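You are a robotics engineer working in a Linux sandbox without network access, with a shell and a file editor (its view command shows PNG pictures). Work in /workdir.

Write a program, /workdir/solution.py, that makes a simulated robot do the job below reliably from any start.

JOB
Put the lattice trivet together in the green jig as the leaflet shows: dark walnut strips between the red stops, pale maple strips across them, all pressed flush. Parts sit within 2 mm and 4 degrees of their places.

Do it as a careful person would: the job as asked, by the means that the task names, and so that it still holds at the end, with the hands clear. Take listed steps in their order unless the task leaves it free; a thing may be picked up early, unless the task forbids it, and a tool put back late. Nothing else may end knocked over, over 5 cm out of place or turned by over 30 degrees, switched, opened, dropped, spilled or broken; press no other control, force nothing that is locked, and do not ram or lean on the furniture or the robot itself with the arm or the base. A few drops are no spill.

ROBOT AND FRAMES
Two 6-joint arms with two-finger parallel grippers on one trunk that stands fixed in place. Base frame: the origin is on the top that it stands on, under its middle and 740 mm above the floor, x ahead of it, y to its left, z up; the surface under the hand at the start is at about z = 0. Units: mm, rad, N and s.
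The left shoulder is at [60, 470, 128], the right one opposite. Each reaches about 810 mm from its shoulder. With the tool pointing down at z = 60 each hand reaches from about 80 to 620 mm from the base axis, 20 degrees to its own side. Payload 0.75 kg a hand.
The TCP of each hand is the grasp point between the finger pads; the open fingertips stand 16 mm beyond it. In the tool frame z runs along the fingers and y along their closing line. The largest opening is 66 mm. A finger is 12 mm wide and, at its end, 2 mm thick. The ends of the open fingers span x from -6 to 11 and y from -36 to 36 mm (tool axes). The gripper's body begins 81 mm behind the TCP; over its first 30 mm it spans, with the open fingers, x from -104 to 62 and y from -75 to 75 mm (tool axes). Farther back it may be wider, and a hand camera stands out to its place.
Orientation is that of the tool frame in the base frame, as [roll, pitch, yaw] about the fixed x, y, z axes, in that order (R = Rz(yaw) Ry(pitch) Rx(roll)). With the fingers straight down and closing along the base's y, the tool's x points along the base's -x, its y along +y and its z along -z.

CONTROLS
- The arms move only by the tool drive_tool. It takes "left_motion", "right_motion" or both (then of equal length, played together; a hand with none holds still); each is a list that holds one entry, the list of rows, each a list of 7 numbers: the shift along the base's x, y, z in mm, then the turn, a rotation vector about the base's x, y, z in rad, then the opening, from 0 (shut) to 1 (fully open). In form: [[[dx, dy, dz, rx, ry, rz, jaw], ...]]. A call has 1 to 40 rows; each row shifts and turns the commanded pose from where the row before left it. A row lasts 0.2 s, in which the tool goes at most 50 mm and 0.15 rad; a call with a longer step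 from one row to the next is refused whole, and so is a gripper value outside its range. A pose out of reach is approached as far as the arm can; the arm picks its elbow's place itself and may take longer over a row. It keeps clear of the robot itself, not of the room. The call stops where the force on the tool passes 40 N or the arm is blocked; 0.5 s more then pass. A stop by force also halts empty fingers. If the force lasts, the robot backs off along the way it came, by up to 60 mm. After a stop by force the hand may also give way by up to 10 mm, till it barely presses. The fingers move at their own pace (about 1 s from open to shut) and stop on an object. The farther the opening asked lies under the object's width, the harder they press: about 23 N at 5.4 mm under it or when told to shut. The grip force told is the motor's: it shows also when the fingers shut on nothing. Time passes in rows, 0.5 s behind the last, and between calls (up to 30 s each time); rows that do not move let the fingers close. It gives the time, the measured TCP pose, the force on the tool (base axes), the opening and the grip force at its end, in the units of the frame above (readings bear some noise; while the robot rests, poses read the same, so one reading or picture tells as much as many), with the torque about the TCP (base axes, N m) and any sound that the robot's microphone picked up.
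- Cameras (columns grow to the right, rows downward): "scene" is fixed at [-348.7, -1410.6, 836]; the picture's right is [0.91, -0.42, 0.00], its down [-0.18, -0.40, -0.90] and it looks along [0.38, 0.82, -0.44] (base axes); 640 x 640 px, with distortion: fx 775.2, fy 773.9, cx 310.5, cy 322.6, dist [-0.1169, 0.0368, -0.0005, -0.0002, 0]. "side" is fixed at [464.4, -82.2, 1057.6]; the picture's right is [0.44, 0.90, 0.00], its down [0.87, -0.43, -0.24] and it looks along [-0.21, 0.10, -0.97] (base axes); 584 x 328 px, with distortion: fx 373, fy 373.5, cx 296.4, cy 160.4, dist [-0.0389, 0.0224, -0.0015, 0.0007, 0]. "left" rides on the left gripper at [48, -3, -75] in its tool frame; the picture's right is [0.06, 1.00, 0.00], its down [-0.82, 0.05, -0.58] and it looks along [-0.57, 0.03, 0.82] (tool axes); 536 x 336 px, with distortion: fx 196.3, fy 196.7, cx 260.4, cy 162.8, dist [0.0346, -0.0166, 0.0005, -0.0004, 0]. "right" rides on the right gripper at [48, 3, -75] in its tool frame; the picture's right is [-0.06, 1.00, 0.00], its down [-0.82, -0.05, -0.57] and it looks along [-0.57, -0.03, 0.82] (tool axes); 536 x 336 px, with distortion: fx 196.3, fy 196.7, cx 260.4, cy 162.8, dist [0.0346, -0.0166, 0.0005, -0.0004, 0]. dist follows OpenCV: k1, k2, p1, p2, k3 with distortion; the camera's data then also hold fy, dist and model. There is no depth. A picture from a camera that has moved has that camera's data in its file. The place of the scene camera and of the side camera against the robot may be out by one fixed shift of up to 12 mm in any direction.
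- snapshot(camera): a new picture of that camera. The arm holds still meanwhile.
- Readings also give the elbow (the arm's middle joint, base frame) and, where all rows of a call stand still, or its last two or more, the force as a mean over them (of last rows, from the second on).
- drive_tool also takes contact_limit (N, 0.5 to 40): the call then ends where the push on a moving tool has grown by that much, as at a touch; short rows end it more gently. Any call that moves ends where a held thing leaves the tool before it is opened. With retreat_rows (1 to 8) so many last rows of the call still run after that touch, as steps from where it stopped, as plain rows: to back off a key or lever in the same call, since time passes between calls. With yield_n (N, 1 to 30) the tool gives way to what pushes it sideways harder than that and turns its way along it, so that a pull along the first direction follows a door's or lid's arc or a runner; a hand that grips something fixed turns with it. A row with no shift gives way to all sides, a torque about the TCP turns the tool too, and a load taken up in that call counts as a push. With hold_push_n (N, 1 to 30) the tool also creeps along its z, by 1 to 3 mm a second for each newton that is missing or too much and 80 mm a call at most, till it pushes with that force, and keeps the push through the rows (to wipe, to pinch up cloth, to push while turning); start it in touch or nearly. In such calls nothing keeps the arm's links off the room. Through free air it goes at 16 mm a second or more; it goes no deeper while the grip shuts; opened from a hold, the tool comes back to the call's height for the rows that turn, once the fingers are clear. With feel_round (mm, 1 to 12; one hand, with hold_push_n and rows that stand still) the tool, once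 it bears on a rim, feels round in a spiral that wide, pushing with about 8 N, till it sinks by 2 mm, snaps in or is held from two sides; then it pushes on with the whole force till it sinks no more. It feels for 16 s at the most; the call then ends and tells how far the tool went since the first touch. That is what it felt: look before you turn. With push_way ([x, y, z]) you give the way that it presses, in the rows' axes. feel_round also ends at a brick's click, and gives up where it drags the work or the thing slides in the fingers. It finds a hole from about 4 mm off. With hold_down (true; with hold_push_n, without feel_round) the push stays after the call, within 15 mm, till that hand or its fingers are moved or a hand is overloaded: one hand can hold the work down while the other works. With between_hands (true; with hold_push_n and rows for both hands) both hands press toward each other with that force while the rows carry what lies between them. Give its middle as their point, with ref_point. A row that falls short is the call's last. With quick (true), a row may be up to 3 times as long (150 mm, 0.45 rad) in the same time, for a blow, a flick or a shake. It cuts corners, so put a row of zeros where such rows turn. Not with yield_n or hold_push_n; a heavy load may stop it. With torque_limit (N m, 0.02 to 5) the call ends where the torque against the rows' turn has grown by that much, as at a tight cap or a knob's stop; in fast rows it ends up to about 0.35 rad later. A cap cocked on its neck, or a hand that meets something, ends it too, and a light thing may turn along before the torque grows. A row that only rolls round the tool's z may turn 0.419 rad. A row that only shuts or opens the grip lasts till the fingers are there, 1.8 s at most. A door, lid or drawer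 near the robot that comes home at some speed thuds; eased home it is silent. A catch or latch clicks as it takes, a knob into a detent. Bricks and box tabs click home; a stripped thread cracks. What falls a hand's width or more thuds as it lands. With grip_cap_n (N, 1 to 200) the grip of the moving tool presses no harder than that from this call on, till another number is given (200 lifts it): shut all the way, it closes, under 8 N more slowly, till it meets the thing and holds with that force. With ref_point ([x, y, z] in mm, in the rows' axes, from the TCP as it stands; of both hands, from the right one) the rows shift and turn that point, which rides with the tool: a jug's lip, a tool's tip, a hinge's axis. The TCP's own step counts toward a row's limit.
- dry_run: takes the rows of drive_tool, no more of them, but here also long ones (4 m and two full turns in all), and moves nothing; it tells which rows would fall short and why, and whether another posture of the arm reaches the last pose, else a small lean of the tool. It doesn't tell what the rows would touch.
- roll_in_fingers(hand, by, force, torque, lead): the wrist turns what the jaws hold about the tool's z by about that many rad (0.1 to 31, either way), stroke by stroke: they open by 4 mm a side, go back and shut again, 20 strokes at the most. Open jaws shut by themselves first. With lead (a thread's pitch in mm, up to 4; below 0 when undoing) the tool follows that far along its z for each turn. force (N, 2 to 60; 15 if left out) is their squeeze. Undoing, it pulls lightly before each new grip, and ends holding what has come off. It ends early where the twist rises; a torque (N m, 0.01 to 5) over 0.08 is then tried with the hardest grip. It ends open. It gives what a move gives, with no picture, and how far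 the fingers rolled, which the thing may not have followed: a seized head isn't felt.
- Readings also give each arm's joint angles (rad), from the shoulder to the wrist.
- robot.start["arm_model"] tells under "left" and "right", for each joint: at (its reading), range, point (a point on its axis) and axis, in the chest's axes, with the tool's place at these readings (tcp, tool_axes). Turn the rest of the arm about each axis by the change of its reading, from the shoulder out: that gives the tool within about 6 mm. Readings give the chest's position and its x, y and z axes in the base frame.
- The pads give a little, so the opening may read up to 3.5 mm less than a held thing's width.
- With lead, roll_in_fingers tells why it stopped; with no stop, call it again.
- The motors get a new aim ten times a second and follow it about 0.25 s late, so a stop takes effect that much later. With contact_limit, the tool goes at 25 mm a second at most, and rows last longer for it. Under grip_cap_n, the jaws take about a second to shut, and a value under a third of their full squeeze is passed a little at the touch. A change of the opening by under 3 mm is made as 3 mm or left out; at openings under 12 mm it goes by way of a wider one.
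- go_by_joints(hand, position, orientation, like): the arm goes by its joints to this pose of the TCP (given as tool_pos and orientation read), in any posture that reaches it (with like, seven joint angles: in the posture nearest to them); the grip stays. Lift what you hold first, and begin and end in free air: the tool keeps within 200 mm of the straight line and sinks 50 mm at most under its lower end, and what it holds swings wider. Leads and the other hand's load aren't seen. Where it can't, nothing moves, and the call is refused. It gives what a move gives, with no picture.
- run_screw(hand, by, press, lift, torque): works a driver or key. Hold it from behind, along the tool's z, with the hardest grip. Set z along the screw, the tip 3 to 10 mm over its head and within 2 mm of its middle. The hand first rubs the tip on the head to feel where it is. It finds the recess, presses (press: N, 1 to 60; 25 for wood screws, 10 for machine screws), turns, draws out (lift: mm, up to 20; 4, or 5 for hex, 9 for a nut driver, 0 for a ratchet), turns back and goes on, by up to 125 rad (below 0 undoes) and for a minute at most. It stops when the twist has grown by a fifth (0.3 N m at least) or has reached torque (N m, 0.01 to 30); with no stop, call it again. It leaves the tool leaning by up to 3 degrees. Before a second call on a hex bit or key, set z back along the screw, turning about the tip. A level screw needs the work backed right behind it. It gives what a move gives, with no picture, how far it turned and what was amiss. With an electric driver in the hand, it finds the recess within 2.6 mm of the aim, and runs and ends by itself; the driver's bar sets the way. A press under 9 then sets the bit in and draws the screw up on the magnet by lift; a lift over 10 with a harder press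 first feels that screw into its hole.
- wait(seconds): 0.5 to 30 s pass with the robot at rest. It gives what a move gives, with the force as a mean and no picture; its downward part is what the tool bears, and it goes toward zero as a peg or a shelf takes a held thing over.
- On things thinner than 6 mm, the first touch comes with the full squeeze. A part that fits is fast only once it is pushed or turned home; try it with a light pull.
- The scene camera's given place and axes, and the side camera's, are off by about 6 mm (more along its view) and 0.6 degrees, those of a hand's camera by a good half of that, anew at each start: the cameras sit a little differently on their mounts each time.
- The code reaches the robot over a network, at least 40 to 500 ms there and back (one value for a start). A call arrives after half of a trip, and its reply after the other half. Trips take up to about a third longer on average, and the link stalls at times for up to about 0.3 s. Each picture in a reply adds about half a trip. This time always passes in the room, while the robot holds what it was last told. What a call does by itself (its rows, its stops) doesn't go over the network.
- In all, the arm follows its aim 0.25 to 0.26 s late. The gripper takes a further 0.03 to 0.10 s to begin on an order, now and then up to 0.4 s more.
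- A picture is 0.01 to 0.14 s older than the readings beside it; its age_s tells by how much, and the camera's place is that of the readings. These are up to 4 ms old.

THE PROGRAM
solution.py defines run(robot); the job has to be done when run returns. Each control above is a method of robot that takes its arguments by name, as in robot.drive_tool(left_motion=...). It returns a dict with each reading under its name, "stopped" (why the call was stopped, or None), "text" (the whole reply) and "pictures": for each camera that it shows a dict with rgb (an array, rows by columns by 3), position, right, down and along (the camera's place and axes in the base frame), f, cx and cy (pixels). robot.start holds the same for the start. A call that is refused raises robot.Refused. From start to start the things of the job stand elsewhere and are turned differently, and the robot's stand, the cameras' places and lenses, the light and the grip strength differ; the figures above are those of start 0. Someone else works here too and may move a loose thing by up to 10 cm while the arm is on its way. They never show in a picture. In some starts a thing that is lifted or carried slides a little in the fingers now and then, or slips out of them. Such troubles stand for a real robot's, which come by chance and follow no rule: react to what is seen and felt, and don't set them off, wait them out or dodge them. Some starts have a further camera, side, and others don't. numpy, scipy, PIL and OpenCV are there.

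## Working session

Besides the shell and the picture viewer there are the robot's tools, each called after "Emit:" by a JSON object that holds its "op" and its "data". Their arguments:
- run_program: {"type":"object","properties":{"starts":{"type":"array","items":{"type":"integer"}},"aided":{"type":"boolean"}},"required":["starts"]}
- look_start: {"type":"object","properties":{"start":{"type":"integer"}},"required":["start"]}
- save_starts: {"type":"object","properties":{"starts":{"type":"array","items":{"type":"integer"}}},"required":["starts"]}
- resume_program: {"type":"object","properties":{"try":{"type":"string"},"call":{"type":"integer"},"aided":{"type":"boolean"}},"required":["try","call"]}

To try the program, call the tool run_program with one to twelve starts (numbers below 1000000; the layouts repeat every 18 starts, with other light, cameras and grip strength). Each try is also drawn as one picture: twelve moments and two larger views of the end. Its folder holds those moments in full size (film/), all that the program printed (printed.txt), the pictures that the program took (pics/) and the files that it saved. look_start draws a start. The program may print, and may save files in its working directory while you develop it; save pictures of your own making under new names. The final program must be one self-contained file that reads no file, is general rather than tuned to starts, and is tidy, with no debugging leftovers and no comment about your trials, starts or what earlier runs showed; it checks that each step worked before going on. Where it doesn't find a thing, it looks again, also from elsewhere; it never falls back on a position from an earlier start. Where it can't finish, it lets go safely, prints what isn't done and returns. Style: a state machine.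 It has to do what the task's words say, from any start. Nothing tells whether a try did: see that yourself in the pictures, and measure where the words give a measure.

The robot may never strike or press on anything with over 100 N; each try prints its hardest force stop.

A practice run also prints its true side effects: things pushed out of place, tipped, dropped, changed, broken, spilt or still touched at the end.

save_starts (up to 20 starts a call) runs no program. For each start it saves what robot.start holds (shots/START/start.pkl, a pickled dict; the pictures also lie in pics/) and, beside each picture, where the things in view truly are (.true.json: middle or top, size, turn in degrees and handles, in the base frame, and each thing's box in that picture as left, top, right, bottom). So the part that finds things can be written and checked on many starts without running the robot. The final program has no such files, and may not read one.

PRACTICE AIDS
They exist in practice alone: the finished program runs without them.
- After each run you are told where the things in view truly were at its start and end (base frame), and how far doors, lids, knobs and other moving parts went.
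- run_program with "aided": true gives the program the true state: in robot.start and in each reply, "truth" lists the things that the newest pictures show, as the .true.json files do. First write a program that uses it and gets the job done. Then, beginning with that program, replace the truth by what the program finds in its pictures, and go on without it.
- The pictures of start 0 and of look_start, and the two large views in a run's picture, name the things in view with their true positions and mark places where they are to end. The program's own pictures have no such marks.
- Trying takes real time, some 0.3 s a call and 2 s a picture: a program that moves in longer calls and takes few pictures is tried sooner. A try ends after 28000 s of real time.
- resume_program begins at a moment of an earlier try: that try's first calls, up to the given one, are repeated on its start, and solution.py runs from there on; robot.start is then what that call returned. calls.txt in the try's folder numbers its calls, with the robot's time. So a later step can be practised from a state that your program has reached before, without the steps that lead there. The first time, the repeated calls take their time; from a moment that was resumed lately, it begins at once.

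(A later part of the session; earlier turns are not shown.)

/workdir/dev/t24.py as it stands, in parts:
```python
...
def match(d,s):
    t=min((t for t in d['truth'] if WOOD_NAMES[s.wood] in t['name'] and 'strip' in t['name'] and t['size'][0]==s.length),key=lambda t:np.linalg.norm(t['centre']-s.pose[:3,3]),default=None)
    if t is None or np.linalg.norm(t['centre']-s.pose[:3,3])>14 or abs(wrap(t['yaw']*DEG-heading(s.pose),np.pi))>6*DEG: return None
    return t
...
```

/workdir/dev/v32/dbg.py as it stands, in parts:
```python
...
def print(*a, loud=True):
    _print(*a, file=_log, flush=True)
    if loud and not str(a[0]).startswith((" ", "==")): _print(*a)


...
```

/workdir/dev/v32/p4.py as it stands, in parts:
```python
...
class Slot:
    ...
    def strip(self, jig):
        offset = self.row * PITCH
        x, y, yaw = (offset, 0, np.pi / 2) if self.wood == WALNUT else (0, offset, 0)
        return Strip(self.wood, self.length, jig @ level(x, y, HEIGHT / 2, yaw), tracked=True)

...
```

```bash
cd /workdir; n=$(grep -n "move .* long maple strip in row -1" runs/034_start306/log.txt | head -1 | cut -d: -f1); sed -n "$((n-45)),$((n+110))p" runs/034_start306/log.txt | cut -c1-200
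```

```text
== PRESS t=263.6 pic=45
== CHECK t=263.6 pic=45
      look 46 left [(380, 0.98), (105, 0.92), (67, 0.96), (51, 0.95), (110, 0.82)] err [ 0.6 -0.7  0.3  0.2  0.1  0.1]
       slot3-2 walnut 124.0 [281.6 -20.1  19.7] 90.1 sup 0.91 105 roll 0 like 0.99 [0, 0] truth 124.0 [287.0, -20.0, 21.0] -90.0 tilt 0 [12.0, 30.0]
   check short walnut strip in row -2 [-0.   0.2 -0.9 -0.  -0.2 -1.6]
== PLAN t=265.2 pic=46
   move left 11.4 short walnut strip in row +2 [347.3 353.1   7.4] -9.3 [449.6 -19.2  21. ] -89.7 [-23.8   0.   13.5] roll 0 way [[-16.0, 373.0], [54.0, 198.0], [84.0, 198.0], [84.0, 0.0]]
== GRIP t=265.2 pic=46
      look 47 left [(47, 1.0)] err [ 0.6 -1.9  0.5 -0.   0.4  0.4]
       grip walnut 124.0 [346.3 352.4   8.6] -8.9 sup 0.97 94 roll 0 like 0.93 [0, 1] truth 124.0 [354.0, 354.0, 9.0] -9.0 tilt 0 [0.0, 18.0]
   grip [346.3 352.4   8.6] [ -8.2  27.2 -72.9   0.6   0.3   0.3]
      look 48 left [] err [0. 0. 0. 0. 0. 0.]
       grip walnut 124.0 [346.8 354.2   7.9] -9.5 sup 0.87 115 roll 0 like 0.96 [1, 1] truth 124.0 [354.0, 354.0, 9.0] -9.0 tilt 0 [0.0, 18.0]
   grip [346.8 354.2   7.9] [  9.4  -1.8 -20.9  -0.1   0.1  -0.8]
   width 13.0 [-0.2 -0.7  1.4 -0.4  0.1  0.1]
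== CARRY t=275.8 pic=48
      look 49 left [(168, 0.88)] err [-0.8 -2.   1.8 -0.1  0.3  0. ]
       held walnut 124.0 [447.2 178.7  64.7] -89.8 sup 0.97 102 roll -1 like 0.0 [1, 1] truth 124.0 [454.0, 179.0, 65.0] -90.0 tilt 1 [56.0, 75.0]
   inhand [ 0.  -0.1  0.3  0.6 -0.1 -0.1]
== SEAT t=286.5 pic=49
      look 50 left [(105, 0.94), (33, 0.88), (31, 1.0)] err [-0.6  0.3  1.4  0.2  0.1 -0.1]
       held walnut 124.0 [450.4 -22.1  33.4] -89.9 sup 0.94 92 roll 0 like 0.0 [1, 1] truth 124.0 [456.0, -23.0, 34.0] -90.0 tilt 0 [25.0, 43.0]
   inhand [ 0.1  0.1  0.2 -0.3  0.   0.1]
   hover [ 0.4 -0.2 -3.8  0.4 -0.4 -4.3]
   hover [-0.1  0.1 -1.5 -0.1  0.4 -1.8]
   level 0 [0.6 0.9 2.6 0.6 1.7 2.9] F [ 1.6 -2.1  3. ]
   pushed [ 0.3  0.4 -0.1  0.3  0.9 -0.3] F [ 0.1 -0.5  5.6]
      look 51 left [(91, 0.88), (26, 0.96)] err [-0.6  0.   1.5  0.1  0.  -0.2]
       held walnut 124.0 [450.  -19.1  20.7] -89.6 sup 0.85 70 roll 0 like 0.0 [0, 1] truth 124.0 [456.0, -19.0, 21.0] -90.0 tilt 0 [12.0, 30.0]
   inhand [-0.  -0.   0.  -0.   0.  -0.1]
   down 3 [-0.1  0.3 -0.4 -0.1  0.6 -0.1] F [ 0.1 -0.5  5.6]
== PRESS t=298.6 pic=51
== CHECK t=298.6 pic=51
      look 52 left [(408, 0.99), (189, 0.78), (108, 0.96), (67, 0.98), (60, 1.0), (30, 0.97)] err [ 0.9 -0.5  0.5  0.2  0.3  0. ]
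       slot3-1 walnut 208.0 [323.5 -19.6  19.4] 90.2 sup 0.96 188 roll -1 like 0.97 [1, 0] truth 208.0 [329.0, -19.0, 21.0] -90.0 tilt 0 [12.0, 30.0]
   check long walnut strip in row -1 [ 0.2  0.2 -1.   0.2  0.  -2.2]
       slot3-2 walnut 124.0 [281.5 -20.   20. ] 90.3 sup 1.0 55 roll 0 like 0.88 [0, 0] truth 124.0 [287.0, -20.0, 21.0] -90.0 tilt 0 [12.0, 30.0]
   check short walnut strip in row -2 [-0.   0.1 -0.5 -0.   0.1 -1.5]
       slot3+1 walnut 208.0 [407.9 -19.7  20.2] 90.2 sup 0.99 66 roll 0 like 0.55 [1, 0] truth 208.0 [413.0, -20.0, 21.0] -90.0 tilt 0 [12.0, 30.0]
   check long walnut strip in row +1 [-0.3 -0.2 -0.7 -0.3 -0.5 -1. ]
       slot3+0 walnut 208.0 [365.9 -19.5  20.2] 90.3 sup 0.98 107 roll 0 like 0.97 [1, 0] truth 208.0 [371.0, -20.0, 21.0] -90.0 tilt 0 [12.0, 30.0]
   check long walnut strip in row +0 [ 0.1 -0.3 -0.3  0.1 -0.3 -1.3]
       slot3+2 walnut 124.0 [450.2 -18.9  20.8] 90.0 sup 1.0 30 roll 0 like 0.51 [0, 0] truth 124.0 [456.0, -19.0, 21.0] -90.0 tilt 0 [12.0, 30.0]
   check short walnut strip in row +2 [ 0.3 -0.3  0.   0.3 -0.9 -0.4]
== PLAN t=301.3 pic=52
   move right 0.7 long maple strip in row -1 [ 323.6 -173.6    7. ] 1.5 [365.8 -61.6  21. ] 0.3 [-60.    0.   13.5] roll 0 way [[-43.0, -154.0], [0.0, -136.0], [0.0, -42.0]]
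== GRIP t=306.9 pic=52
      look 53 right [(265, 0.99), (26, 0.97), (27, 0.85), (24, 1.0)] err [ 0.8  0.4 -0.6 -0.   0.  -0.2]
       grip maple 208.0 [ 323.5 -173.8    8.4] 1.4 sup 1.0 176 roll 0 like 0.92 [1, 1] truth 208.0 [328.0, -174.0, 9.0] 1.0 tilt 0 [0.0, 18.0]
   grip [ 323.5 -173.8    8.4] [ 20.1   0.9 -74.4   0.6  -0.2   0.2]
      look 54 right [(154, 0.99)] err [ 1.6  1.1 -0.5 -0.3 -0.2 -0.4]
       grip maple 208.0 [ 323.9 -173.4    7.1] 1.3 sup 1.0 176 roll 0 like 0.91 [1, 1] truth 208.0 [328.0, -174.0, 9.0] 1.0 tilt 0 [0.0, 18.0]
   grip [ 323.9 -173.4    7.1] [ -1.1  -0.3 -25.    0.3  -0.    0.3]
   width 13.0 [-0.7 -0.7  0.2 -0.2  0.1  0.1]
== CARRY t=315.2 pic=54
      look 55 right [(125, 0.97), (69, 0.85), (46, 0.73)] err [ 0.6  0.7  0.6 -0.2  0.1 -0.3]
       held maple 208.0 [ 364.4 -155.6   69. ] 0.2 sup 0.93 176 roll 1 like 0.0 [1, 1] truth 208.0 [368.0, -156.0, 71.0] 0.0 tilt 0 [61.0, 80.0]
   inhand [-0.1 -0.2  0.3 -0.6 -0.8  0.3]
== SEAT t=321.0 pic=55
      look 56 right [(131, 0.97), (48, 0.94), (50, 0.66)] err [ 0.6  0.2  0.5 -0.1  0.4 -0.2]
       held maple 208.0 [370.6 -60.8  49.4] 0.5 sup 0.99 181 roll 1 like 0.0 [1, 1] truth 208.0 [375.0, -61.0, 51.0] 0.0 tilt 1 [41.0, 61.0]
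   inhand [ 0.7  0.1 -0.3 -0.8  0.  -0. ]
   hover [ 0.9 -0.3 -0.2  0.9 -0.1 -0.4]
   hover [-0.7  0.6 -1.4 -0.7  0.1 -1.1]
   level 14 [ 0.2  0.4 14.5  0.2  0.3 14.8] F [-0.3  0.5  2.7]
   level 5 [ 0.8 -0.5  6.2  0.8 -0.3  6.8] F [-2.1 -3.5  1.8]
   pushed [-0.1 -1.3  1.9 -0.1 -1.1  2.1] F [-0.7 -0.8  3.9]
   pushed [-0.1 -0.2 -0.1 -0.1 -0.2  0.1] F [-1.9 -1.6  9. ]
   pushed [-0.2 -0.2 -0.3 -0.2 -0.2 -0.1] F [ 2.6  2.8 17.8]
      look 57 right [(97, 0.95), (54, 0.87), (18, 0.93)] err [ 0.7  0.5  1.  -0.3  0.6 -0.5]
       held maple 208.0 [365.5 -61.6  24. ] 0.2 sup 0.96 140 roll 0 like 0.0 [1, 1] truth 208.0 [370.0, -62.0, 26.0] 0.0 tilt 3 [12.0, 39.0]
   inhand [ 0.1  0.  -3.2  0.  -2.8 -0.1]
   down 4 [-0.2  0.2 -1.7 -0.4 -0.1  7.8] F [ 2.6  2.8 17.8]
      look 58 right [(142, 0.94), (46, 0.94), (56, 0.6), (16, 1.0)] err [ 0.8  0.6  0.7 -0.2  0.5 -0.1]
       held maple 208.0 [371.2 -59.8  50.2] 0.6 sup 1.0 168 roll 1 like 0.0 [1, 1] truth 208.0 [376.0, -60.0, 52.0] 0.0 tilt 0 [43.0, 61.0]
   inhand [ 0.1  0.  -0.2 -0.5  0.1 -0. ]
   hover [-0.9  0.9 -1.  -0.9  0.7 -1.3]
   hover [ 0.1 -0.5  0.4  0.1 -0.7  1.3]
   hover [ 0.3 -0.3  0.4  0.3 -0.5  1.7]
   level 14 [ 0.1  0.2 13.9  0.1  0.  15.2] F [-0.2  1.8  1.2]
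   level 5 [0.7 0.3 6.4 0.7 0.1 7.7] F [-0.1  1.6  5.9]
   pushed [-0.1 -0.9  1.9 -0.1 -0.6  2.8] F [-2.  -2.1  4.2]
   pushed [-0.5  0.   0.1 -0.5 -0.   1.4] F [ 1.7  3.1 10.2]
   pushed [-0.6  0.  -0.1 -0.6 -0.   1.2] F [ 1.7  1.2 18. ]
      look 59 right [(98, 0.95), (53, 0.81), (17, 0.73)] err [ 0.7  0.6  0.9 -0.3  0.7 -0.4]
       held maple 208.0 [365.5 -61.6  24. ] 0.1 sup 0.99 141 roll 0 like 0.0 [1, 1] truth 208.0 [370.0, -62.0, 26.0] 0.0 tilt 3 [12.0, 40.0]
   inhand [ 0.1  0.1 -2.4  0.  -2.2 -0. ]
   down 4 [-0.2  0.2 -1.4 -0.4 -0.3  7.4] F [ 1.7  1.2 18. ]
      look 60 right [(139, 0.97), (45, 0.95), (56, 0.62)] err [ 0.9  0.6  0.6 -0.2  0.5 -0.2]
       held maple 208.0 [371.6 -61.5  50.2] 0.5 sup 0.99 168 roll 1 like 0.0 [1, 1] truth 208.0 [376.0, -62.0, 52.0] 0.0 tilt 1 [42.0, 61.0]
   inhand [ 0.   0.  -0.1 -0.4  0.  -0. ]
   hover [-0.4  0.9  0.  -0.4 -0.2  0.3]
   hover [ 0.3  0.3 -0.6  0.3 -0.1 -0.7]
   level 14 [-0.2  0.2 14.5 -0.2 -0.6 14.8] F [0.  1.  2.4]
   level 5 [-0.3  0.3  6.5 -0.3 -0.5  6.8] F [-0.6 -0.2  3.2]
   pushed [-0.2 -0.6  2.  -0.2 -1.3  1.8] F [-1.1 -2.3  3.9]
   pushed [-0.2  0.1  0.4 -0.2 -0.6  0.6] F [ 3.2  5.5 14.4]
   pushed [-0.3  0.2  0.1 -0.3 -0.6  0.5] F [ 0.7  1.6 17.4]
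      look 61 right [(98, 0.94), (53, 0.67), (17, 0.7)] err [ 0.9  0.7  1.  -0.3  0.8 -0.3]
       held maple 208.0 [365.5 -61.6  23.8] 0.1 sup 0.99 141 roll 0 like 0.0 [1, 1] truth 208.0 [370.0, -62.0, 26.0] 0.0 tilt 3 [12.0, 40.0]
   inhand [ 0.3  0.  -2.7  0.  -2.5 -0. ]
   down 4 [-0.3  0.4 -1.4 -0.4 -0.4  6.9] F [ 0.7  1.6 17.4]
== PRESS t=365.8 pic=61
      look 62 right [(214, 0.94), (95, 0.83), (53, 0.78), (33, 1.0)] err [ 2.   1.2 -0.3  0.1  1.  -0.2]
   over [ 0.1  1.1 -0.1]
   pressed [0.1 1.3 7.3] F [ 2.2  3.2 14.4]
   pressed [-0.2  1.2  7.1] F [ 2.9  3.8 19. ]
The long maple strip in row -1 is not in its place.
== PLAN t=376.5 pic=62
== SURVEY t=376.5 pic=62
      look 63 right [(596, 0.88), (107, 0.71), (68, 0.73), (81, 0.8), (110, 0.82), (68, 0.81)] err [-0.7  0.7  0.9 -0.1  0.   0.1]
       slot4+0 maple 208.0 [365.9 -22.4  21.7] -0.0 sup 0.55 106 roll 1 like 0.0 [0, 1] truth 208.0 [371.0, -62.0, 26.0] 0.0 tilt 3 [12.0, 39.0]
       slot4+0 maple 208.0 [378.7 -21.1  14.3] 0.4 sup 0.81 94 roll 1 like 0.0 [1, 1] truth 208.0 [371.0, -62.0, 26.0] 0.0 tilt 3 [12.0, 39.0]
       slot4-1 maple 208.0 [365.8 -61.4  24. ] 0.3 sup 1.0 154 roll 0 like 0.96 [1, 1] truth 208.0 [371.0, -62.0, 26.0] 0.0 tilt 3 [12.0, 39.0]
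       spot maple 208.0 [365.8 -61.4  24. ] 0.3 sup 1.0 154 roll 0 like 0.96 [1, 1] truth 208.0 [371.0, -62.0, 26.0] 0.0 tilt 3 [12.0, 39.0]
== PLAN t=378.4 pic=63
== PRESS t=378.4 pic=63
      look 64 right [(253, 0.99), (47, 0.87), (84, 0.8), (57, 0.92)] err [ 0.4  0.5  1.4 -0.1  0.1  0.1]
   over [ 0.4  0.  -0.2]
   pressed [0.3 0.  3.2] F [-0.2 -0.2 16.3]
   pressed [0.3 0.  2.8] F [ 2.7  4.  26.1]
      look 65 right [(215, 0.95), (95, 0.79), (57, 0.81), (32, 1.0)] err [ 1.2  0.8 -0.1  0.2  0.7 -0.2]
   over [0.  0.1 1. ]
   pressed [0.2 0.9 0.6] F [ 3.4  4.6 15.8]
   pressed [-0.4  0.3  0.5] F [ 0.9  0.6 22.5]
The long maple strip in row -1 is not in its place.
== PLAN t=400.8 pic=65
== SURVEY t=400.8 pic=65
      look 66 right [(461, 0.85), (98, 0.71), (67, 0.7), (78, 0.87), (110, 0.79), (67, 0.78)] err [ 0.2  0.7  0.6 -0.2  0.2  0.1]
       slot4+0 maple 208.0 [365.7 -22.4  19.4] -0.3 sup 0.62 101 roll 0 like 0.0 [0, 1] truth 208.0 [370.0, -62.0, 26.0] 0.0 tilt 3 [12.0, 39.0]
       slot4+0 maple 208.0 [378.5 -21.   12.7] 0.5 sup 0.71 86 roll 1 like 0.0 [1, 1] truth 208.0 [370.0, -62.0, 26.0] 0.0 tilt 3 [12.0, 39.0]
       slot4-1 maple 208.0 [365.5 -61.6  24.7] 0.3 sup 1.0 164 roll 0 like 0.93 [1, 1] truth 208.0 [370.0, -62.0, 26.0] 0.0 tilt 3 [12.0, 39.0]
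       spot maple 208.0 [365.5 -61.6  24.7] 0.3 sup 1.0 164 roll 0 like 0.93 [1, 1] truth 208.0 [370.0, -62.0, 26.0] 0.0 tilt 3 [12.0, 39.0]
== PLAN t=403.0 pic=66
   move right 0.9 long maple strip in row -1 [365.5 -61.6  24.7] 0.3 [365.8 -61.6  21. ] 0.3 [-60.    0.   13.5] roll 0 way [[-0.0, -42.0], [-0.0, -136.0], [0.0, -136.0], [0.0, -42.0]]
== GRIP t=403.0 pic=66
      look 67 right [(484, 0.91), (62, 0.81), (72, 0.87), (86, 0.81), (65, 0.66), (73, 0.84)] err [ 0.2  0.6  0.8 -0.3  0.5 -0.1]
       grip maple 208.0 [365.7 -61.6  30.7] 0.2 sup 0.97 176 roll 0 like 0.9 [1, 1] truth 208.0 [370.0, -62.0, 26.0] 0.0 tilt 3 [12.0, 39.0]
   grip [365.7 -61.6  30.7] [ 23.7  -0.1 -76.   -0.1  -3.    0. ]
      look 68 right [(161, 0.84), (57, 0.82), (27, 0.69), (24, 0.7), (64, 0.75), (40, 0.46)] err [ 0.4  0.3  0.3 -0.2  0.2 -0.1]
       grip maple 208.0 [365.1 -61.6  31.5] 0.3 sup 0.92 176 roll 1 like 0.91 [1, 0] truth 208.0 [370.0, -62.0, 26.0] 0.0 tilt 3 [12.0, 39.0]
   grip [365.1 -61.6  31.5] [  1.5   0.9 -21.4   0.2  -0.1   0.1]
   width 13.3 [-0.   0.6  1.3  0.2  0.2  0.3]
== CARRY t=410.5 pic=68
      look 69 right [(128, 0.97), (75, 0.8), (47, 0.73)] err [ 0.9  1.2 -0.1 -0.2  0.2 -0.3]
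       held maple 208.0 [ 368.4 -152.8   64. ] 0.4 sup 0.92 179 roll 1 like 0.0 [1, 1] truth 208.0 [371.0, -153.0, 67.0] 0.0 tilt 3 [52.0, 81.0]
   inhand [-1.8  0.3  7.9 -1.   2.6 -0.2]
== SEAT t=416.4 pic=69
      look 70 right [(139, 0.96), (53, 0.88), (50, 0.85)] err [ 1.   0.4  0.1 -0.1  0.7 -0.1]
       held maple 208.0 [369.8 -61.7  50.6] 0.2 sup 0.99 179 roll 1 like 0.0 [1, 1] truth 208.0 [374.0, -62.0, 53.0] 0.0 tilt 0 [43.0, 63.0]
   inhand [ 2.   0.1 -0.6 -0.9 -0.1  0. ]
   hover [ 0.2 -0.3 -0.8  0.2 -0.2 -0.3]
   level 14 [ 0.4  0.5 14.2  0.4  0.9 14.6] F [1.5 0.7 3.1]
   level 5 [0.4 0.4 5.8 0.4 0.8 6.2] F [0.9 0.3 5.8]
   pushed [-0.1 -0.9  1.  -0.1 -0.1  0.5] F [1.  1.9 4.4]
   pushed [-0.  -0.1 -0.2 -0.   0.6 -0.7] F [ 1.1  3.4 11.9]
```

```bash
cd /workdir; cat dev/p1.py | sed -n 1,96p; grep -n -A32 "def jig_\|^JIG\|def strip_shape\|def jig" dev/p2.py | sed -n 1,120p
```

```text
"""Assembles the lattice trivet in its jig.

The arms are soft and their readings are off, so every fine move is closed over
the hand cameras: edge models of the jig, the strips and the fingertips are
fitted to the pictures.  A state machine (class Job) takes each strip through
finding, gripping, carrying, seating, pressing and checking.

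Units are mm, rad and N.  Poses are 4 x 4 matrices; a small change of a pose is
a shift and a rotation vector about the pose's own origin, in world axes.
"""
import itertools
from contextlib import suppress
from dataclasses import dataclass, replace
from enum import Enum, auto

import cv2
import numpy as np
from scipy.spatial import ConvexHull
from scipy.spatial.transform import Rotation

DEG, QUARTER = np.pi / 180, np.pi / 2

# The kit.  A strip's frame lies in its middle: x along it, z up as it is built in.
PITCH = 42.0
LONG, SHORT = 208.0, 124.0
WIDTH, HEIGHT = 14.0, 18.0
NOTCH, CHAMFER = 14.4, 1.5
# The jig's frame lies in the middle of its plate's top, y along the walnut strips.
PLATE_HALF, PLATE_TOP = 124.0, 12.0
BLOCK_HALF, BLOCK_TOP = 13.7, 3.7

# The gripper: opening and the middle of the fingers' ends in the tool frame.
FULL_OPENING = 66.0
TIP = np.array([3.0, 0.0, 16.5])


# ---------------------------------------------------------------- poses

def rotation(vector):
    return cv2.Rodrigues(np.asarray(vector, float))[0]


def frame(position=(0, 0, 0), axes=np.eye(3)):
    pose = np.eye(4)
    pose[:3, :3], pose[:3, 3] = axes, position
    return pose


def level(x, y, z, yaw):
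    return frame((x, y, z), rotation((0, 0, yaw)))


def rolled(pose, angle):
    return pose @ frame(axes=rotation((angle, 0, 0)))


def raised(pose, height):
    return frame((0, 0, height)) @ pose


def inverse(pose):
    return frame(-pose[:3, :3].T @ pose[:3, 3], pose[:3, :3].T)


def moved(pose, change):
    return frame(pose[:3, 3] + change[:3], rotation(change[3:]) @ pose[:3, :3])


def gap(goal, pose):
    """The change that takes pose to goal."""
    turn = Rotation.from_matrix(goal[:3, :3] @ pose[:3, :3].T).as_rotvec()
    return np.r_[goal[:3, 3] - pose[:3, 3], turn]


def apply(pose, points):
    return np.asarray(points, float) @ pose[:3, :3].T + pose[:3, 3]


def heading(pose):
    return np.arctan2(pose[1, 0], pose[0, 0])


def wrap(angle, period=2 * np.pi):
    return (angle + period / 2) % period - period / 2


def spread(pose, shift, turn, pivot=None):
    """Covariance of a pose from deviations in mm and degrees along its own axes."""
    axes = np.kron(np.eye(2), pose[:3, :3])
    if pivot is not None:
        axes[:3, 3:] = np.cross(pose[:3, :3].T, pose[:3, 3] - pivot).T
    sigma = np.r_[np.broadcast_to(shift, 3), np.broadcast_to(turn, 3) * DEG]
    return axes @ np.diag(sigma ** 2) @ axes.T


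HALF_TURN = level(0, 0, 0, np.pi)
56:def jig_shape():
57-    parts = [(PLATE, box_corners((-PLATE_HALF, PLATE_HALF), (-PLATE_HALF, PLATE_HALF), (-PLATE_TOP, 0)))]
58-    for x, y in itertools.product((np.arange(4) - 1.5) * PITCH, repeat=2):
59-        corners = []
60-        for half, zs in ((BLOCK_HALF, (0, BLOCK_TOP - CHAMFER)), (BLOCK_HALF - CHAMFER, (BLOCK_TOP,))):
61-            corners += box_corners((x - half, x + half), (y - half, y + half), zs)
62-        parts.append((BLOCK, corners))
63-    for row, side in itertools.product(range(-2, 3), (-1, 1)):
64-        y = (LONG if abs(row) < 2 else SHORT) / 2 + 0.4
65-        section = ((y, 0), (y, 3.2), (y + 1.4, 4.6), (y + 8.8, 4.6), (y + 8.8, 0))
66-        parts.append((STOP, [(row * PITCH + x, side * v, z) for x in (-6, 6) for v, z in section]))
67-    return shape_of(parts)
68-
69-
70-def notch_places(length):
71-    count = int(length / PITCH) + 1
72-    return (np.arange(count) - (count - 1) / 2) * PITCH
73-
74-
75:def strip_shape(wood, length):
76-    """Walnut strips have their notches up, maple strips down."""
77-    up = 1 if wood == WALNUT else -1
78-    sides, half = (-WIDTH / 2, WIDTH / 2), HEIGHT / 2
79-    parts = [(wood, box_corners((-length / 2, length / 2), sides, (-up * half, 0)))]
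80-    notches = notch_places(length)
81-    for a, b in zip(np.r_[-length / 2, notches + NOTCH / 2], np.r_[notches - NOTCH / 2, length / 2]):
82-        top = (a + CHAMFER * (a > -length / 2), b - CHAMFER * (b < length / 2))
83-        parts.append((wood, box_corners((a, b), sides, (0, up * (half - CHAMFER)))
84-                      + box_corners(top, sides, (up * half,))))
85-    return shape_of(parts)
86-
87-
88:JIG = jig_shape()
89-STOPS = slice(-10, None)
90-STRIPS = {(wood, length): strip_shape(wood, length)
91-          for wood in (WALNUT, MAPLE) for length in (LONG, SHORT)}
92-
93-# One finger's outline as the hand camera sees it, y counted from its pad outward.
94-FINGER_FAR = np.array([[-1.9, 0.1, 16.6], [-16.4, 4.1, -23.4]])
95-FINGER_END = np.array([[-1.9, 0.1, 16.6], [7.5, 0.1, 16.6]])
96-FINGER_NEAR = np.array([[7.9, 2.0, 16.6], [14.2, 14.3, -13.4]])
97-FINGER_COVER = np.array([[-30.0, 7.0, -58.0], [-1.9, 0.1, 16.6], [7.9, 0.1, 16.6], [7.9, 2.0, 16.6],
98-                         [19.2, 23.5, -36.0], [20.0, 110.0, -36.0], [-30.0, 110.0, -58.0]])
99-
100-
101-@dataclass(eq=False)
102-class Body:
103-    """A shape at a pose.  With a covariance, a fit may move it.
104-
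105-    A tracked body is known closely enough for any edge of the picture to count as its own.
106-    """
107-    shape: Shape
108-    pose: np.ndarray
109-    cov: np.ndarray = None
110-    tracked: bool = False
111-    shown: int = 0
112-    support: float = 0.0
113-    ends: tuple = (False, False)
114-
115-
116-class Strip(Body):
117-    """A strip of the kit at a pose."""
118-
119-    def __init__(self, wood, length, pose, cov=None, tracked=False):
120-        super().__init__(STRIPS[wood, length], pose, cov, tracked)
```

```bash
cd /workdir; cat > dev/t52.py <<'E'
import glob,re,collections,numpy as np
# truth of short walnuts right after they were laid, with the felt miss
for f in sorted(glob.glob('runs/0[23]*/log.txt')):
    n=int(f.split('/')[1][:3])
    if n<26: continue
    lines=open(f).read().split('\n')
    slot=None;rows=[]
    for i,l in enumerate(lines):
        m=re.match(r'\s+move (\w+) \S+ (.*?) \[',l)
        if m: slot=m[2];hand=m[1]
        if l.strip().startswith('pushed'): pushed=l.strip()[7:]
        if l.strip().startswith('held') : held=l
        if l.strip().startswith('down 3') and slot and 'short walnut' in slot and lines[i+1].startswith('== PRESS'):
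            t=re.search(r'truth \S+ (\[.*?\]) (\S+)',held)
            if t:
                x=eval(t[1])[0]; row=int(slot[-2:]); cx=min((271,321,371),key=lambda c:abs(x-c-42*row))
                print(f[5:17],hand,row,'out',(x-cx-42*row)*np.sign(row),'yaw',t[2],'cx',cx,'| pushed',pushed.split(' F')[0],'|',l.strip()[7:].split(' F')[0])
E
python dev/t52.py | awk '{print}' | sort -k3,3 -s | cut -c1-170 | head -90
```

```text
026_start40/ right -2 out -0.0 yaw 90.0 cx 371 | pushed [-0.3  1.1  1.1 -0.3  1.8 -0.4] | [-0.1 -0.3  0.8 -0.1 -0.   3.8]
026_start42/ left -2 out -0.0 yaw -90.0 cx 271 | pushed [ 0.6 -0.2 -0.6  0.6 -0.3 -0.3] | [-0.4  0.8 -0.7 -0.4  0.7 -0.6]
026_start43/ left -2 out -0.0 yaw -90.0 cx 371 | pushed [-0.6 -0.2 -0.5 -0.6 -0.2 -0.4] | [-0.4  0.3 -0.7 -0.4  0.3 -0.7]
026_start44/ left -2 out -0.0 yaw -90.0 cx 371 | pushed [-0.5 -0.7  0.9 -0.5 -0.7  0.2] | [-0.2 -0.2  0.5 -0.2  0.4 -0.8]
026_start45/ left -2 out 1.0 yaw -90.0 cx 321 | pushed [-0.2  0.2 -0.8 -0.2 -0.3 -0.6] | [-0.5 -0.1 -0.3 -0.5 -0.6 -0.6]
026_start46/ left -2 out -0.0 yaw -90.0 cx 271 | pushed [ 0.3 -0.4 -0.9  0.3 -0.1 -0.5] | [-0.3  0.2 -0.5 -0.3  0.5 -0.6]
026_start47/ left -2 out -0.0 yaw -90.0 cx 321 | pushed [ 0.9  0.5 -0.4  0.9  0.7 -0.3] | [-0.5 -0.1 -0.1 -0.5  0.  -0.7]
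026_start48/ left -2 out 1.0 yaw -90.0 cx 321 | pushed [-0.  -0.1 -1.2 -0.  -0.6 -1.3] | [-0.2 -0.4 -0.6 -0.2 -0.5 -0.4]
026_start49/ left -2 out 2.0 yaw -90.0 cx 321 | pushed [-0.1 -0.7 -0.2 -0.1 -0.5 -0.6] | [ 0.2 -1.2 -0.8  0.2 -1.2 -0.5]
026_start50/ left -2 out -0.0 yaw -90.0 cx 321 | pushed [-0.6 -0.8 -0.5 -0.6 -1.  -0.8] | [-0.3  0.5 -0.3 -0.3  0.9 -0.5]
026_start51/ left -2 out 1.0 yaw -90.0 cx 271 | pushed [-0.5 -2.3  0.1 -0.5 -2.8 -0.1] | [-0.5 -0.8 -0.7 -0.5 -1.   0.7]
026_start52/ right -2 out -0.0 yaw -90.0 cx 371 | pushed [ 0.1  0.9 -0.5  0.1  1.2 -0.2] | [ 0.2 -0.7 -0.8  0.2 -0.6 -0.7]
027_start101 left -2 out -0.0 yaw -90.0 cx 321 | pushed [-0.4  0.1 -0.4 -0.4  0.2 -0.8] | [-0.2  0.  -0.5 -0.2  0.1 -0.7]
027_start102 left -2 out -0.0 yaw -90.0 cx 321 | pushed [ 1.  -1.   0.4  1.  -1.2  1.1] | [0.  0.6 0.2 0.  0.2 3. ]
027_start103 left -2 out 1.0 yaw -90.0 cx 321 | pushed [ 0.  -0.7 -0.8  0.  -0.  -0.9] | [-0.4 -1.1 -0.7 -0.4 -0.  -0.6]
027_start104 left -2 out -0.0 yaw -90.0 cx 321 | pushed [ 1.2 -0.5  1.8  1.2 -1.2  2. ] | [0.5 0.8 0.7 0.5 0.3 3.8]
027_start105 left -2 out -0.0 yaw -90.0 cx 271 | pushed [ 0.4 -0.9 -0.4  0.4 -1.3  0. ] | [-0.5  0.5 -0.5 -0.5  0.2 -0.6]
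027_start106 right -2 out -0.0 yaw -90.0 cx 371 | pushed [ 0.1  0.5  0.7  0.1  0.8 -0.3] | [-0.3 -0.4 -1.2 -0.4 -0.7  3.7]
027_start107 left -2 out -0.0 yaw -90.0 cx 271 | pushed [ 0.4 -0.4 -1.   0.4 -0.1 -0.2] | [-0.   0.6 -1.3 -0.   0.9 -0.6]
027_start108 left -2 out 1.0 yaw -90.0 cx 371 | pushed [-0.4 -1.1 -0.1 -0.4 -0.5 -0.3] | [-0.5 -1.1 -0.4 -0.5 -0.9  0.2]
027_start109 left -2 out -0.0 yaw -90.0 cx 371 | pushed [-0.7 -0.4 -0.2 -0.7 -0.2 -0.2] | [-0.4  0.4 -0.2 -0.4  0.4 -0.6]
027_start110 left -2 out 1.0 yaw -90.0 cx 271 | pushed [ 0.2 -0.2 -1.1  0.2 -0.4 -0.8] | [-0.4 -0.2 -0.9 -0.4 -0.6 -0.7]
027_start111 right -2 out -0.0 yaw -90.0 cx 371 | pushed [ 1.1  0.9  0.6  1.1  1.9 -0.3] | [-0.4 -0.4  0.4 -0.4  0.3 -0.7]
027_start117 left -2 out -0.0 yaw -90.0 cx 321 | pushed [-0.2  0.   0.3 -0.2  0.2  0.5] | [-0.3  0.7  0.2 -0.3  0.6  0.2]
028_start201 right -2 out 1.0 yaw -90.0 cx 371 | pushed [-0.7  1.6 -0.1 -0.7  2.2 -0.9] | [-0.8 -0.1 -1.  -0.8  0.2  0.3]
028_start202 right -2 out -0.0 yaw 90.0 cx 371 | pushed [0.2 0.  0.6 0.2 0.  0.8] | [-0.7 -0.3  0.1 -0.7 -0.7  0.2]
028_start203 left -2 out -0.0 yaw -90.0 cx 371 | pushed [ 0.1 -1.   0.6  0.1 -0.7  1.1] | [ 0.2 -0.  -0.8  0.2  0.8  2.8]
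028_start205 left -2 out -0.0 yaw -90.0 cx 371 | pushed [-0.6 -0.9 -0.3 -0.6 -0.9 -0.8] | [-0.4 -0.2 -0.6 -0.4  0.3 -0.7]
028_start207 left -2 out 1.0 yaw -90.0 cx 321 | pushed [ 1.4 -0.8 -0.8  1.4 -1.  -0.3] | [ 0.3 -0.6 -0.8  0.3 -0.7 -1.2]
028_start212 left -2 out -0.0 yaw -90.0 cx 321 | pushed [ 0.8 -0.7  0.2  0.8 -0.9  1. ] | [-0.1  0.7  0.6 -0.1  0.4 -0.6]
028_start214 right -2 out 1.0 yaw -90.0 cx 371 | pushed [ 1.1  1.2 -0.5  1.1  0.9 -0.5] | [-0.6  0.7 -1.5 -0.6  0.2 -0.3]
031_start207 left -2 out 1.0 yaw -90.0 cx 321 | pushed [ 1.1 -0.8 -0.6  1.1 -0.7  0.2] | [-0.1 -0.4 -0.6 -0.1 -0.3 -0.4]
031_start209 left -2 out -0.0 yaw -90.0 cx 321 | pushed [0.6 0.9 0.7 0.6 0.8 1.5] | [-0.3  0.6  1.1 -0.3  0.2  2.7]
031_start214 right -2 out -0.0 yaw -90.0 cx 371 | pushed [ 0.7  0.6 -0.   0.6  0.7  0.9] | [-0.8  0.1  0.3 -0.8 -0.3 -0.4]
031_start215 left -2 out -0.0 yaw -90.0 cx 271 | pushed [ 0.8 -0.3 -1.6  0.8 -0.5 -1.1] | [ 0.1  0.5 -1.6  0.1  0.5 -0.6]
031_start216 right -2 out -0.0 yaw -90.0 cx 371 | pushed [ 1.  -0.1 -0.4  1.  -0.   0.1] | [-0.8 -0.6 -0.2 -0.8 -0.2 -0.3]
031_start218 right -2 out 1.0 yaw -90.0 cx 271 | pushed [-0.2  0.1 -1.1 -0.2 -0.2 -0.7] | [-0.   0.4 -1.  -0.   0.4 -0.6]
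033_start308 left -2 out -0.0 yaw -90.0 cx 271 | pushed [ 0.7 -0.7 -0.4  0.7 -0.5 -0.1] | [-0.3  0.6 -0.4 -0.3  0.7 -0.6]
033_start311 left -2 out -0.0 yaw -90.0 cx 371 | pushed [-0.5  0.3 -1.  -0.5  0.2 -1.3] | [-0.5  0.5 -1.3 -0.5  0.8 -0.5]
033_start311 left -2 out -0.0 yaw -90.0 cx 371 | pushed [-0.  -0.3 -1.3 -0.  -0.4 -1.2] | [ 0.  -0.2 -1.6  0.   0.3 -0.9]
034_start304 right -2 out 1.0 yaw -90.0 cx 371 | pushed [-0.3  1.7 -0.9 -0.3  1.7 -1.1] | [-1.   0.3 -1.7 -1.   0.1 -0.4]
034_start306 left -2 out -0.0 yaw -90.0 cx 371 | pushed [ 0.5 -1.1 -0.6  0.5 -1.4 -0.5] | [-0.3  0.1 -0.4 -0.3 -0.2 -0.9]
034_start307 left -2 out -0.0 yaw -90.0 cx 371 | pushed [ 0.8 -0.3  0.1  0.8 -0.3  0.4] | [ 0.3  0.7 -0.2  0.3  0.8 -0.8]
034_start308 left -2 out -0.0 yaw -90.0 cx 271 | pushed [ 0.5 -0.7 -0.3  0.5 -0.6 -0.3] | [-0.5  0.5 -0.3 -0.5  0.5 -0.8]
026_start40/ right 2 out 0.0 yaw -90.0 cx 371 | pushed [-0.4  0.6 -1.  -0.4  0.6 -1.6] | [-0.5  0.6 -0.8 -0.5  0.8 -0.7]
026_start42/ left 2 out 0.0 yaw -90.0 cx 271 | pushed [ 0.6 -0.5  2.   0.6 -1.3  2.2] | [-0.1 -0.8  2.2 -0.1 -1.4  3.4]
026_start43/ left 2 out 0.0 yaw -90.0 cx 371 | pushed [-0.3  0.5 -0.6 -0.3  0.4 -0.7] | [ 0.1 -0.6 -0.2  0.1 -0.3  0.1]
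026_start43/ left 2 out 0.0 yaw -90.0 cx 371 | pushed [-0.   0.2 -1.1 -0.   0.2 -1.7] | [-0.1 -0.7 -0.9 -0.1  0.1 -0.6]
026_start44/ left 2 out 0.0 yaw -90.0 cx 371 | pushed [-0.4  0.3 -0.2 -0.4 -0.2 -0.4] | [-0.1 -0.5 -0.1 -0.2 -0.7  2.3]
026_start45/ right 2 out 0.0 yaw -90.0 cx 321 | pushed [ 1.3 -0.4 -1.1  1.3  0.1 -0.5] | [-0.4  0.6 -1.1 -0.4  0.9 -0.7]
026_start46/ right 2 out 0.0 yaw -90.0 cx 271 | pushed [-0.3  0.3 -1.1 -0.3 -0.2 -1.7] | [ 0.1  0.3 -1.2  0.  -0.1  2.1]
026_start46/ right 2 out 1.0 yaw 90.0 cx 271 | pushed [ 0.2 -0.2 -0.4  0.2 -0.3 -0.7] | [ 0.2 -0.1 -0.4  0.2 -0.3 -0.5]
026_start47/ right 2 out 0.0 yaw -90.0 cx 321 | pushed [ 0.8 -0.7  1.2  0.8 -0.7  2. ] | [-0.6  0.2  0.9 -0.6  0.7  2.6]
026_start48/ right 2 out 0.0 yaw 90.0 cx 321 | pushed [ 1.   0.2 -1.   1.   0.2 -1.1] | [-0.5 -0.2 -1.2 -0.5 -0.1 -0.4]
026_start49/ left 2 out 0.0 yaw -90.0 cx 321 | pushed [-0.2  1.2  0.1 -0.2  1.2  0.9] | [-0.  -0.7  0.1 -0.  -0.9 -0.1]
026_start50/ right 2 out 0.0 yaw 90.0 cx 321 | pushed [-0.2  0.7  0.2 -0.2  0.4 -0.2] | [-0.7  0.5 -0.3 -0.7  0.4 -0.1]
026_start51/ left 2 out 1.0 yaw -90.0 cx 271 | pushed [0.1 0.8 0.  0.1 0.7 0. ] | [ 0.3  0.9 -0.9  0.3  1.   2.3]
026_start51/ right 2 out 1.0 yaw -90.0 cx 271 | pushed [-1.  -0.3 -0.4 -1.  -0.4 -0.4] | [-0.5 -0.6 -0.6 -0.5 -0.6 -0.5]
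026_start52/ right 2 out 1.0 yaw -90.0 cx 371 | pushed [-0.4 -0.4 -0.7 -0.4 -0.2 -0.6] | [-0.1 -0.4 -1.  -0.1 -0.2 -0.3]
027_start101 right 2 out 1.0 yaw -90.0 cx 321 | pushed [-0.4  0.1 -0.6 -0.4  0.  -0.6] | [-0.3 -0.2 -0.8 -0.3 -0.4 -0.4]
027_start102 right 2 out 0.0 yaw 90.0 cx 321 | pushed [-0.7 -1.4 -0.4 -0.7 -0.7 -0.8] | [-0.5 -0.2 -0.8 -0.5  0.6  0.2]
027_start103 left 2 out 0.0 yaw -90.0 cx 321 | pushed [ 0.   0.8 -0.3  0.   1.   0.5] | [-0.2 -0.8  0.3 -0.2 -0.7  0. ]
027_start104 right 2 out 0.0 yaw 90.0 cx 321 | pushed [-1.2  0.5 -0.3 -1.2  0.3 -0.9] | [-0.6  0.4 -0.2 -0.6  0.6  0.5]
027_start105 left 2 out 1.0 yaw -90.0 cx 271 | pushed [0.1 0.2 0.1 0.1 0.  0.3] | [-0.3  0.5  0.4 -0.3  0.1  0.1]
027_start106 right 2 out 0.0 yaw -90.0 cx 371 | pushed [-0.2 -0.7 -1.4 -0.2 -0.2 -1.7] | [ 0.1 -0.3 -1.3  0.1  0.1 -0.6]
027_start107 left 2 out 0.0 yaw 90.0 cx 271 | pushed [0.4 0.1 1.2 0.4 0.2 1.4] | [ 0.2 -0.4 -0.   0.2 -0.4  2.6]
027_start108 left 2 out -1.0 yaw -90.0 cx 371 | pushed [0.  0.9 1.  0.  0.6 1.4] | [-0.1 -0.3  1.4 -0.1 -1.1  2.3]
027_start109 left 2 out 1.0 yaw -90.0 cx 371 | pushed [-0.2  1.3 -0.7 -0.2  0.7 -1.6] | [-0.   0.9 -1.3 -0.   0.1 -0.5]
027_start109 right 2 out 0.0 yaw -90.0 cx 371 | pushed [ 0.4  1.  -1.4  0.4  1.4 -0.8] | [ 0.2  0.6 -1.2  0.2  0.6 -0.6]
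027_start110 left 2 out 0.0 yaw -90.0 cx 271 | pushed [ 0.   1.4 -0.2  0.   1.4 -0.1] | [-0.2 -0.8  0.3 -0.2 -1.1  0.2]
027_start111 right 2 out 0.0 yaw -90.0 cx 371 | pushed [ 1.4 -0.3 -1.7  1.4  0.1 -1.5] | [-0.6 -0.  -1.5 -0.6  0.2 -0.6]
027_start117 right 2 out 1.0 yaw -90.0 cx 321 | pushed [ 0.1 -0.5 -0.2  0.1 -0.1 -0.2] | [-0.1 -1.1 -0.6 -0.1 -0.9 -0.2]
028_start201 right 2 out 0.0 yaw -89.0 cx 371 | pushed [-1.   0.3 -0.8 -1.   0.5 -0.9] | [-0.7 -0.6 -0.9 -0.7  0.1 -0.2]
028_start202 right 2 out 0.0 yaw -90.0 cx 371 | pushed [-0.1 -0.2 -0.4 -0.1 -0.2  0.1] | [-0.5  0.6 -0.8 -0.5  0.7 -0.3]
028_start203 left 2 out 0.0 yaw -90.0 cx 371 | pushed [-0.  -0.8  0.3 -0.  -1.5  0.9] | [-0.3 -0.8  0.5 -0.3 -1.3  0.6]
028_start205 left 2 out 0.0 yaw -90.0 cx 371 | pushed [-0.1 -0.2 -1.  -0.1 -0.  -1. ] | [-0.  -0.7 -1.  -0.  -0.6 -0.6]
028_start207 right 2 out 0.0 yaw -90.0 cx 321 | pushed [ 1.4 -0.9 -1.1  1.4 -0.5 -1. ] | [-0.2  0.6 -1.  -0.2  0.7 -0.5]
028_start212 right 2 out 1.0 yaw 90.0 cx 321 | pushed [-0.1  0.3  0.5 -0.1  0.5  0.6] | [-0.3 -0.1 -0.4 -0.4 -0.6  3.3]
028_start214 right 2 out 0.0 yaw -90.0 cx 371 | pushed [ 1.3 -0.6  0.6  1.3  0.1  1.4] | [-0.5  0.3  1.3 -0.5  0.7 -0.2]
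031_start207 right 2 out 0.0 yaw -90.0 cx 321 | pushed [ 1.5 -0.3 -0.1  1.5 -0.3  0.1] | [-0.2  0.8  0.1 -0.2  0.7  0.8]
031_start209 right 2 out 0.0 yaw -90.0 cx 321 | pushed [ 1.4 -0.1 -1.   1.4 -0.   0.1] | [ 0.   0.8 -1.   0.   0.9 -0.2]
031_start209 right 2 out 0.0 yaw -90.0 cx 321 | pushed [ 1.3 -0.5 -0.   1.3 -0.5  0.5] | [-0.4  0.8  0.1 -0.4  0.1 -0.3]
031_start214 right 2 out 0.0 yaw -90.0 cx 371 | pushed [ 0.6 -0.5  0.3  0.6 -0.7  0.2] | [-0.8  0.6  0.2 -0.8  0.5 -0.3]
031_start215 left 2 out 0.0 yaw 90.0 cx 271 | pushed [ 0.9  0.3  1.3  0.9 -0.3  1.6] | [ 0.  -0.4  0.9 -0.  -0.8  1.9]
031_start216 left 2 out 0.0 yaw -90.0 cx 371 | pushed [0.9 0.6 2.1 0.9 0.2 3.2] | [-0.2 -0.6  1.4 -0.3 -1.2  3.2]
031_start218 left 2 out 0.0 yaw -90.0 cx 271 | pushed [ 0.9 -0.6  0.9  0.9 -1.1  1.2] | [-0.2 -0.6  1.  -0.2 -0.6  2.1]
033_start308 left 2 out -1.0 yaw -90.0 cx 271 | pushed [ 0.7 -0.4  2.4  0.6 -1.6  2.5] | [ 0.1 -0.3  1.6  0.1 -1.1  3.1]
033_start311 left 2 out 0.0 yaw -90.0 cx 371 | pushed [-0.1  0.3 -0.7 -0.1 -0.4 -0.3] | [-0.  -0.7 -0.2 -0.1 -1.2  2.6]
034_start304 right 2 out 1.0 yaw -90.0 cx 371 | pushed [-0.  -0.3 -0.4 -0.  -0.1 -0.6] | [-0.3 -0.8 -0.6 -0.3 -0.8 -0.1]
034_start304 right 2 out 0.0 yaw -90.0 cx 371 | pushed [-0.1  0.5 -0.9 -0.1  0.5 -0.4] | [-0.2  0.1 -0.9 -0.2  0.5 -0.3]
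```

```bash
cd /workdir; cat > dev/t53.py <<'E'
import glob,re,collections,numpy as np
rows=[]
for f in sorted(glob.glob('runs/0[23]*/log.txt')):
    n=int(f.split('/')[1][:3])
    if n<24: continue
    lines=open(f).read().split('\n')
    for i,l in enumerate(lines):
        if l.strip().startswith('held') : held=l
        m=re.match(r'\s+down 4 \[(.*?)\]',l)
        if m:
            v=[float(x) for x in m[1].split()]
            t=re.search(r'truth (\S+) (\[.*?\]) (\S+) tilt (\S+) (\[.*?\])',held)
            if t and v[2]<5 and 3<v[5]<11: rows.append((round(v[5]+min(0,v[2]),1),v[2],v[5],t[1],t[4],t[5],f[5:17],lines[i+1][:8]))
for r in sorted(rows): print(*r)
E
python dev/t53.py
```

```text
1.6 -2.4 4.0 208.0 0 [12.0, 30.0] 034_start304 == PRESS
1.7 -2.9 4.6 208.0 0 [12.0, 30.0] 031_start214 == PRESS
1.9 -3.1 5.0 208.0 0 [12.0, 30.0] 033_start308 == PRESS
1.9 -2.4 4.3 208.0 0 [12.0, 30.0] 028_start214 == PRESS
2.1 -3.3 5.4 208.0 1 [12.0, 30.0] 033_start308       lo
2.1 -2.0 4.1 208.0 0 [12.0, 30.0] 027_start106 == PRESS
2.2 -2.7 4.9 208.0 0 [12.0, 30.0] 027_start110 == PRESS
2.3 -2.9 5.2 208.0 0 [12.0, 30.0] 033_start308       lo
2.3 -2.2 4.5 208.0 1 [12.0, 31.0] 033_start311 == PRESS
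2.4 -3.0 5.4 208.0 0 [12.0, 30.0] 034_start308 == PRESS
2.4 -2.6 5.0 208.0 1 [12.0, 30.0] 034_start306 == PRESS
2.5 -2.9 5.4 208.0 1 [12.0, 30.0] 033_start308       lo
2.5 -2.7 5.2 208.0 0 [12.0, 30.0] 033_start308       lo
2.6 -2.9 5.5 208.0 0 [12.0, 30.0] 033_start308       lo
2.6 -2.6 5.2 208.0 0 [12.0, 30.0] 025_start38/       lo
2.7 -3.4 6.1 208.0 0 [12.0, 30.0] 033_start308       lo
2.7 -3.3 6.0 208.0 0 [12.0, 30.0] 033_start308       lo
2.8 -2.8 5.6 208.0 0 [12.0, 30.0] 033_start308       lo
2.8 -1.7 4.5 208.0 1 [12.0, 30.0] 026_start52/ == PRESS
2.9 -3.4 6.3 208.0 1 [12.0, 30.0] 033_start308    move 
2.9 -2.6 5.5 208.0 1 [12.0, 30.0] 033_start308       lo
2.9 -2.5 5.4 208.0 1 [12.0, 30.0] 033_start308       lo
3.0 -2.7 5.7 208.0 1 [12.0, 30.0] 033_start308    move 
3.1 -2.0 5.1 208.0 2 [12.0, 32.0] 025_start38/       lo
3.6 2.8 3.6 124.0 1 [15.0, 34.0] 026_start45/       lo
3.7 3.0 3.7 124.0 1 [15.0, 34.0] 026_start45/       lo
3.8 3.9 3.8 124.0 1 [16.0, 34.0] 027_start101 == PRESS
3.9 -1.4 5.3 208.0 1 [12.0, 34.0] 027_start108       lo
4.1 -2.3 6.4 208.0 3 [12.0, 40.0] 034_start307 == PRESS
4.1 -2.0 6.1 208.0 3 [12.0, 39.0] 027_start108       lo
4.2 -1.5 5.7 208.0 1 [12.0, 34.0] 027_start108       lo
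4.2 2.8 4.2 124.0 1 [15.0, 34.0] 026_start45/    move 
4.2 2.9 4.2 124.0 1 [15.0, 34.0] 026_start45/       lo
4.4 -1.4 5.8 208.0 3 [12.0, 39.0] 034_start307 == PRESS
4.4 -1.0 5.4 208.0 1 [13.0, 33.0] 027_start108       lo
4.4 3.0 4.4 124.0 1 [15.0, 35.0] 026_start45/       lo
4.4 3.1 4.4 124.0 1 [16.0, 35.0] 026_start45/       lo
4.9 1.2 4.9 208.0 1 [14.0, 33.0] 034_start306 == PRESS
5.0 -1.7 6.7 208.0 3 [12.0, 40.0] 034_start304 == PRESS
5.2 -1.4 6.6 208.0 3 [12.0, 40.0] 034_start306 == PRESS
5.5 -1.4 6.9 208.0 3 [12.0, 40.0] 034_start306 == PRESS
5.7 -1.6 7.3 208.0 3 [12.0, 39.0] 026_start51/       lo
5.8 -1.8 7.6 208.0 3 [12.0, 40.0] 026_start43/       lo
5.9 -1.9 7.8 208.0 3 [12.0, 39.0] 034_start306       lo
6.0 -1.8 7.8 208.0 4 [12.0, 40.0] 034_start306       lo
6.0 -1.4 7.4 208.0 3 [12.0, 40.0] 034_start306       lo
6.0 -1.3 7.3 208.0 3 [12.0, 40.0] 034_start306       lo
6.1 -1.7 7.8 208.0 3 [12.0, 39.0] 034_start306       lo
6.1 -1.3 7.4 208.0 3 [12.0, 39.0] 025_start35/       lo
6.2 -2.4 8.6 208.0 3 [12.0, 39.0] 027_start108       lo
6.3 -1.2 7.5 208.0 3 [12.0, 39.0] 026_start43/       lo
6.4 -1.6 8.0 208.0 3 [12.0, 40.0] 026_start46/       lo
6.4 -1.4 7.8 208.0 3 [12.0, 39.0] 026_start43/       lo
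6.4 -1.4 7.8 208.0 3 [12.0, 40.0] 027_start108       lo
6.4 -0.8 7.2 208.0 3 [12.0, 40.0] 034_start304       lo
6.5 -1.5 8.0 208.0 3 [13.0, 40.0] 034_start304    move 
6.6 -1.9 8.5 208.0 3 [12.0, 39.0] 034_start304       lo
6.7 -1.9 8.6 208.0 3 [12.0, 39.0] 034_start304       lo
6.8 -2.1 8.9 208.0 3 [12.0, 39.0] 034_start304       lo
6.8 -1.6 8.4 208.0 3 [12.0, 39.0] 034_start304       lo
6.9 -1.3 8.2 208.0 3 [12.0, 40.0] 026_start43/       lo
7.1 -1.7 8.8 208.0 3 [12.0, 39.0] 026_start51/       lo
7.1 -1.5 8.6 208.0 3 [12.0, 38.0] 026_start46/       lo
7.2 -1.6 8.8 208.0 3 [12.0, 40.0] 034_start304       lo
7.7 -1.8 9.5 208.0 3 [12.0, 39.0] 027_start108       lo
7.7 -1.1 8.8 208.0 3 [12.0, 39.0] 026_start51/       lo
7.8 -0.4 8.2 124.0 3 [13.0, 38.0] 027_start107       lo
7.9 -1.8 9.7 208.0 2 [12.0, 36.0] 034_start307       lo
8.1 -1.5 9.6 208.0 3 [12.0, 39.0] 027_start108       lo
8.7 -1.4 10.1 208.0 3 [12.0, 39.0] 026_start51/       lo
```

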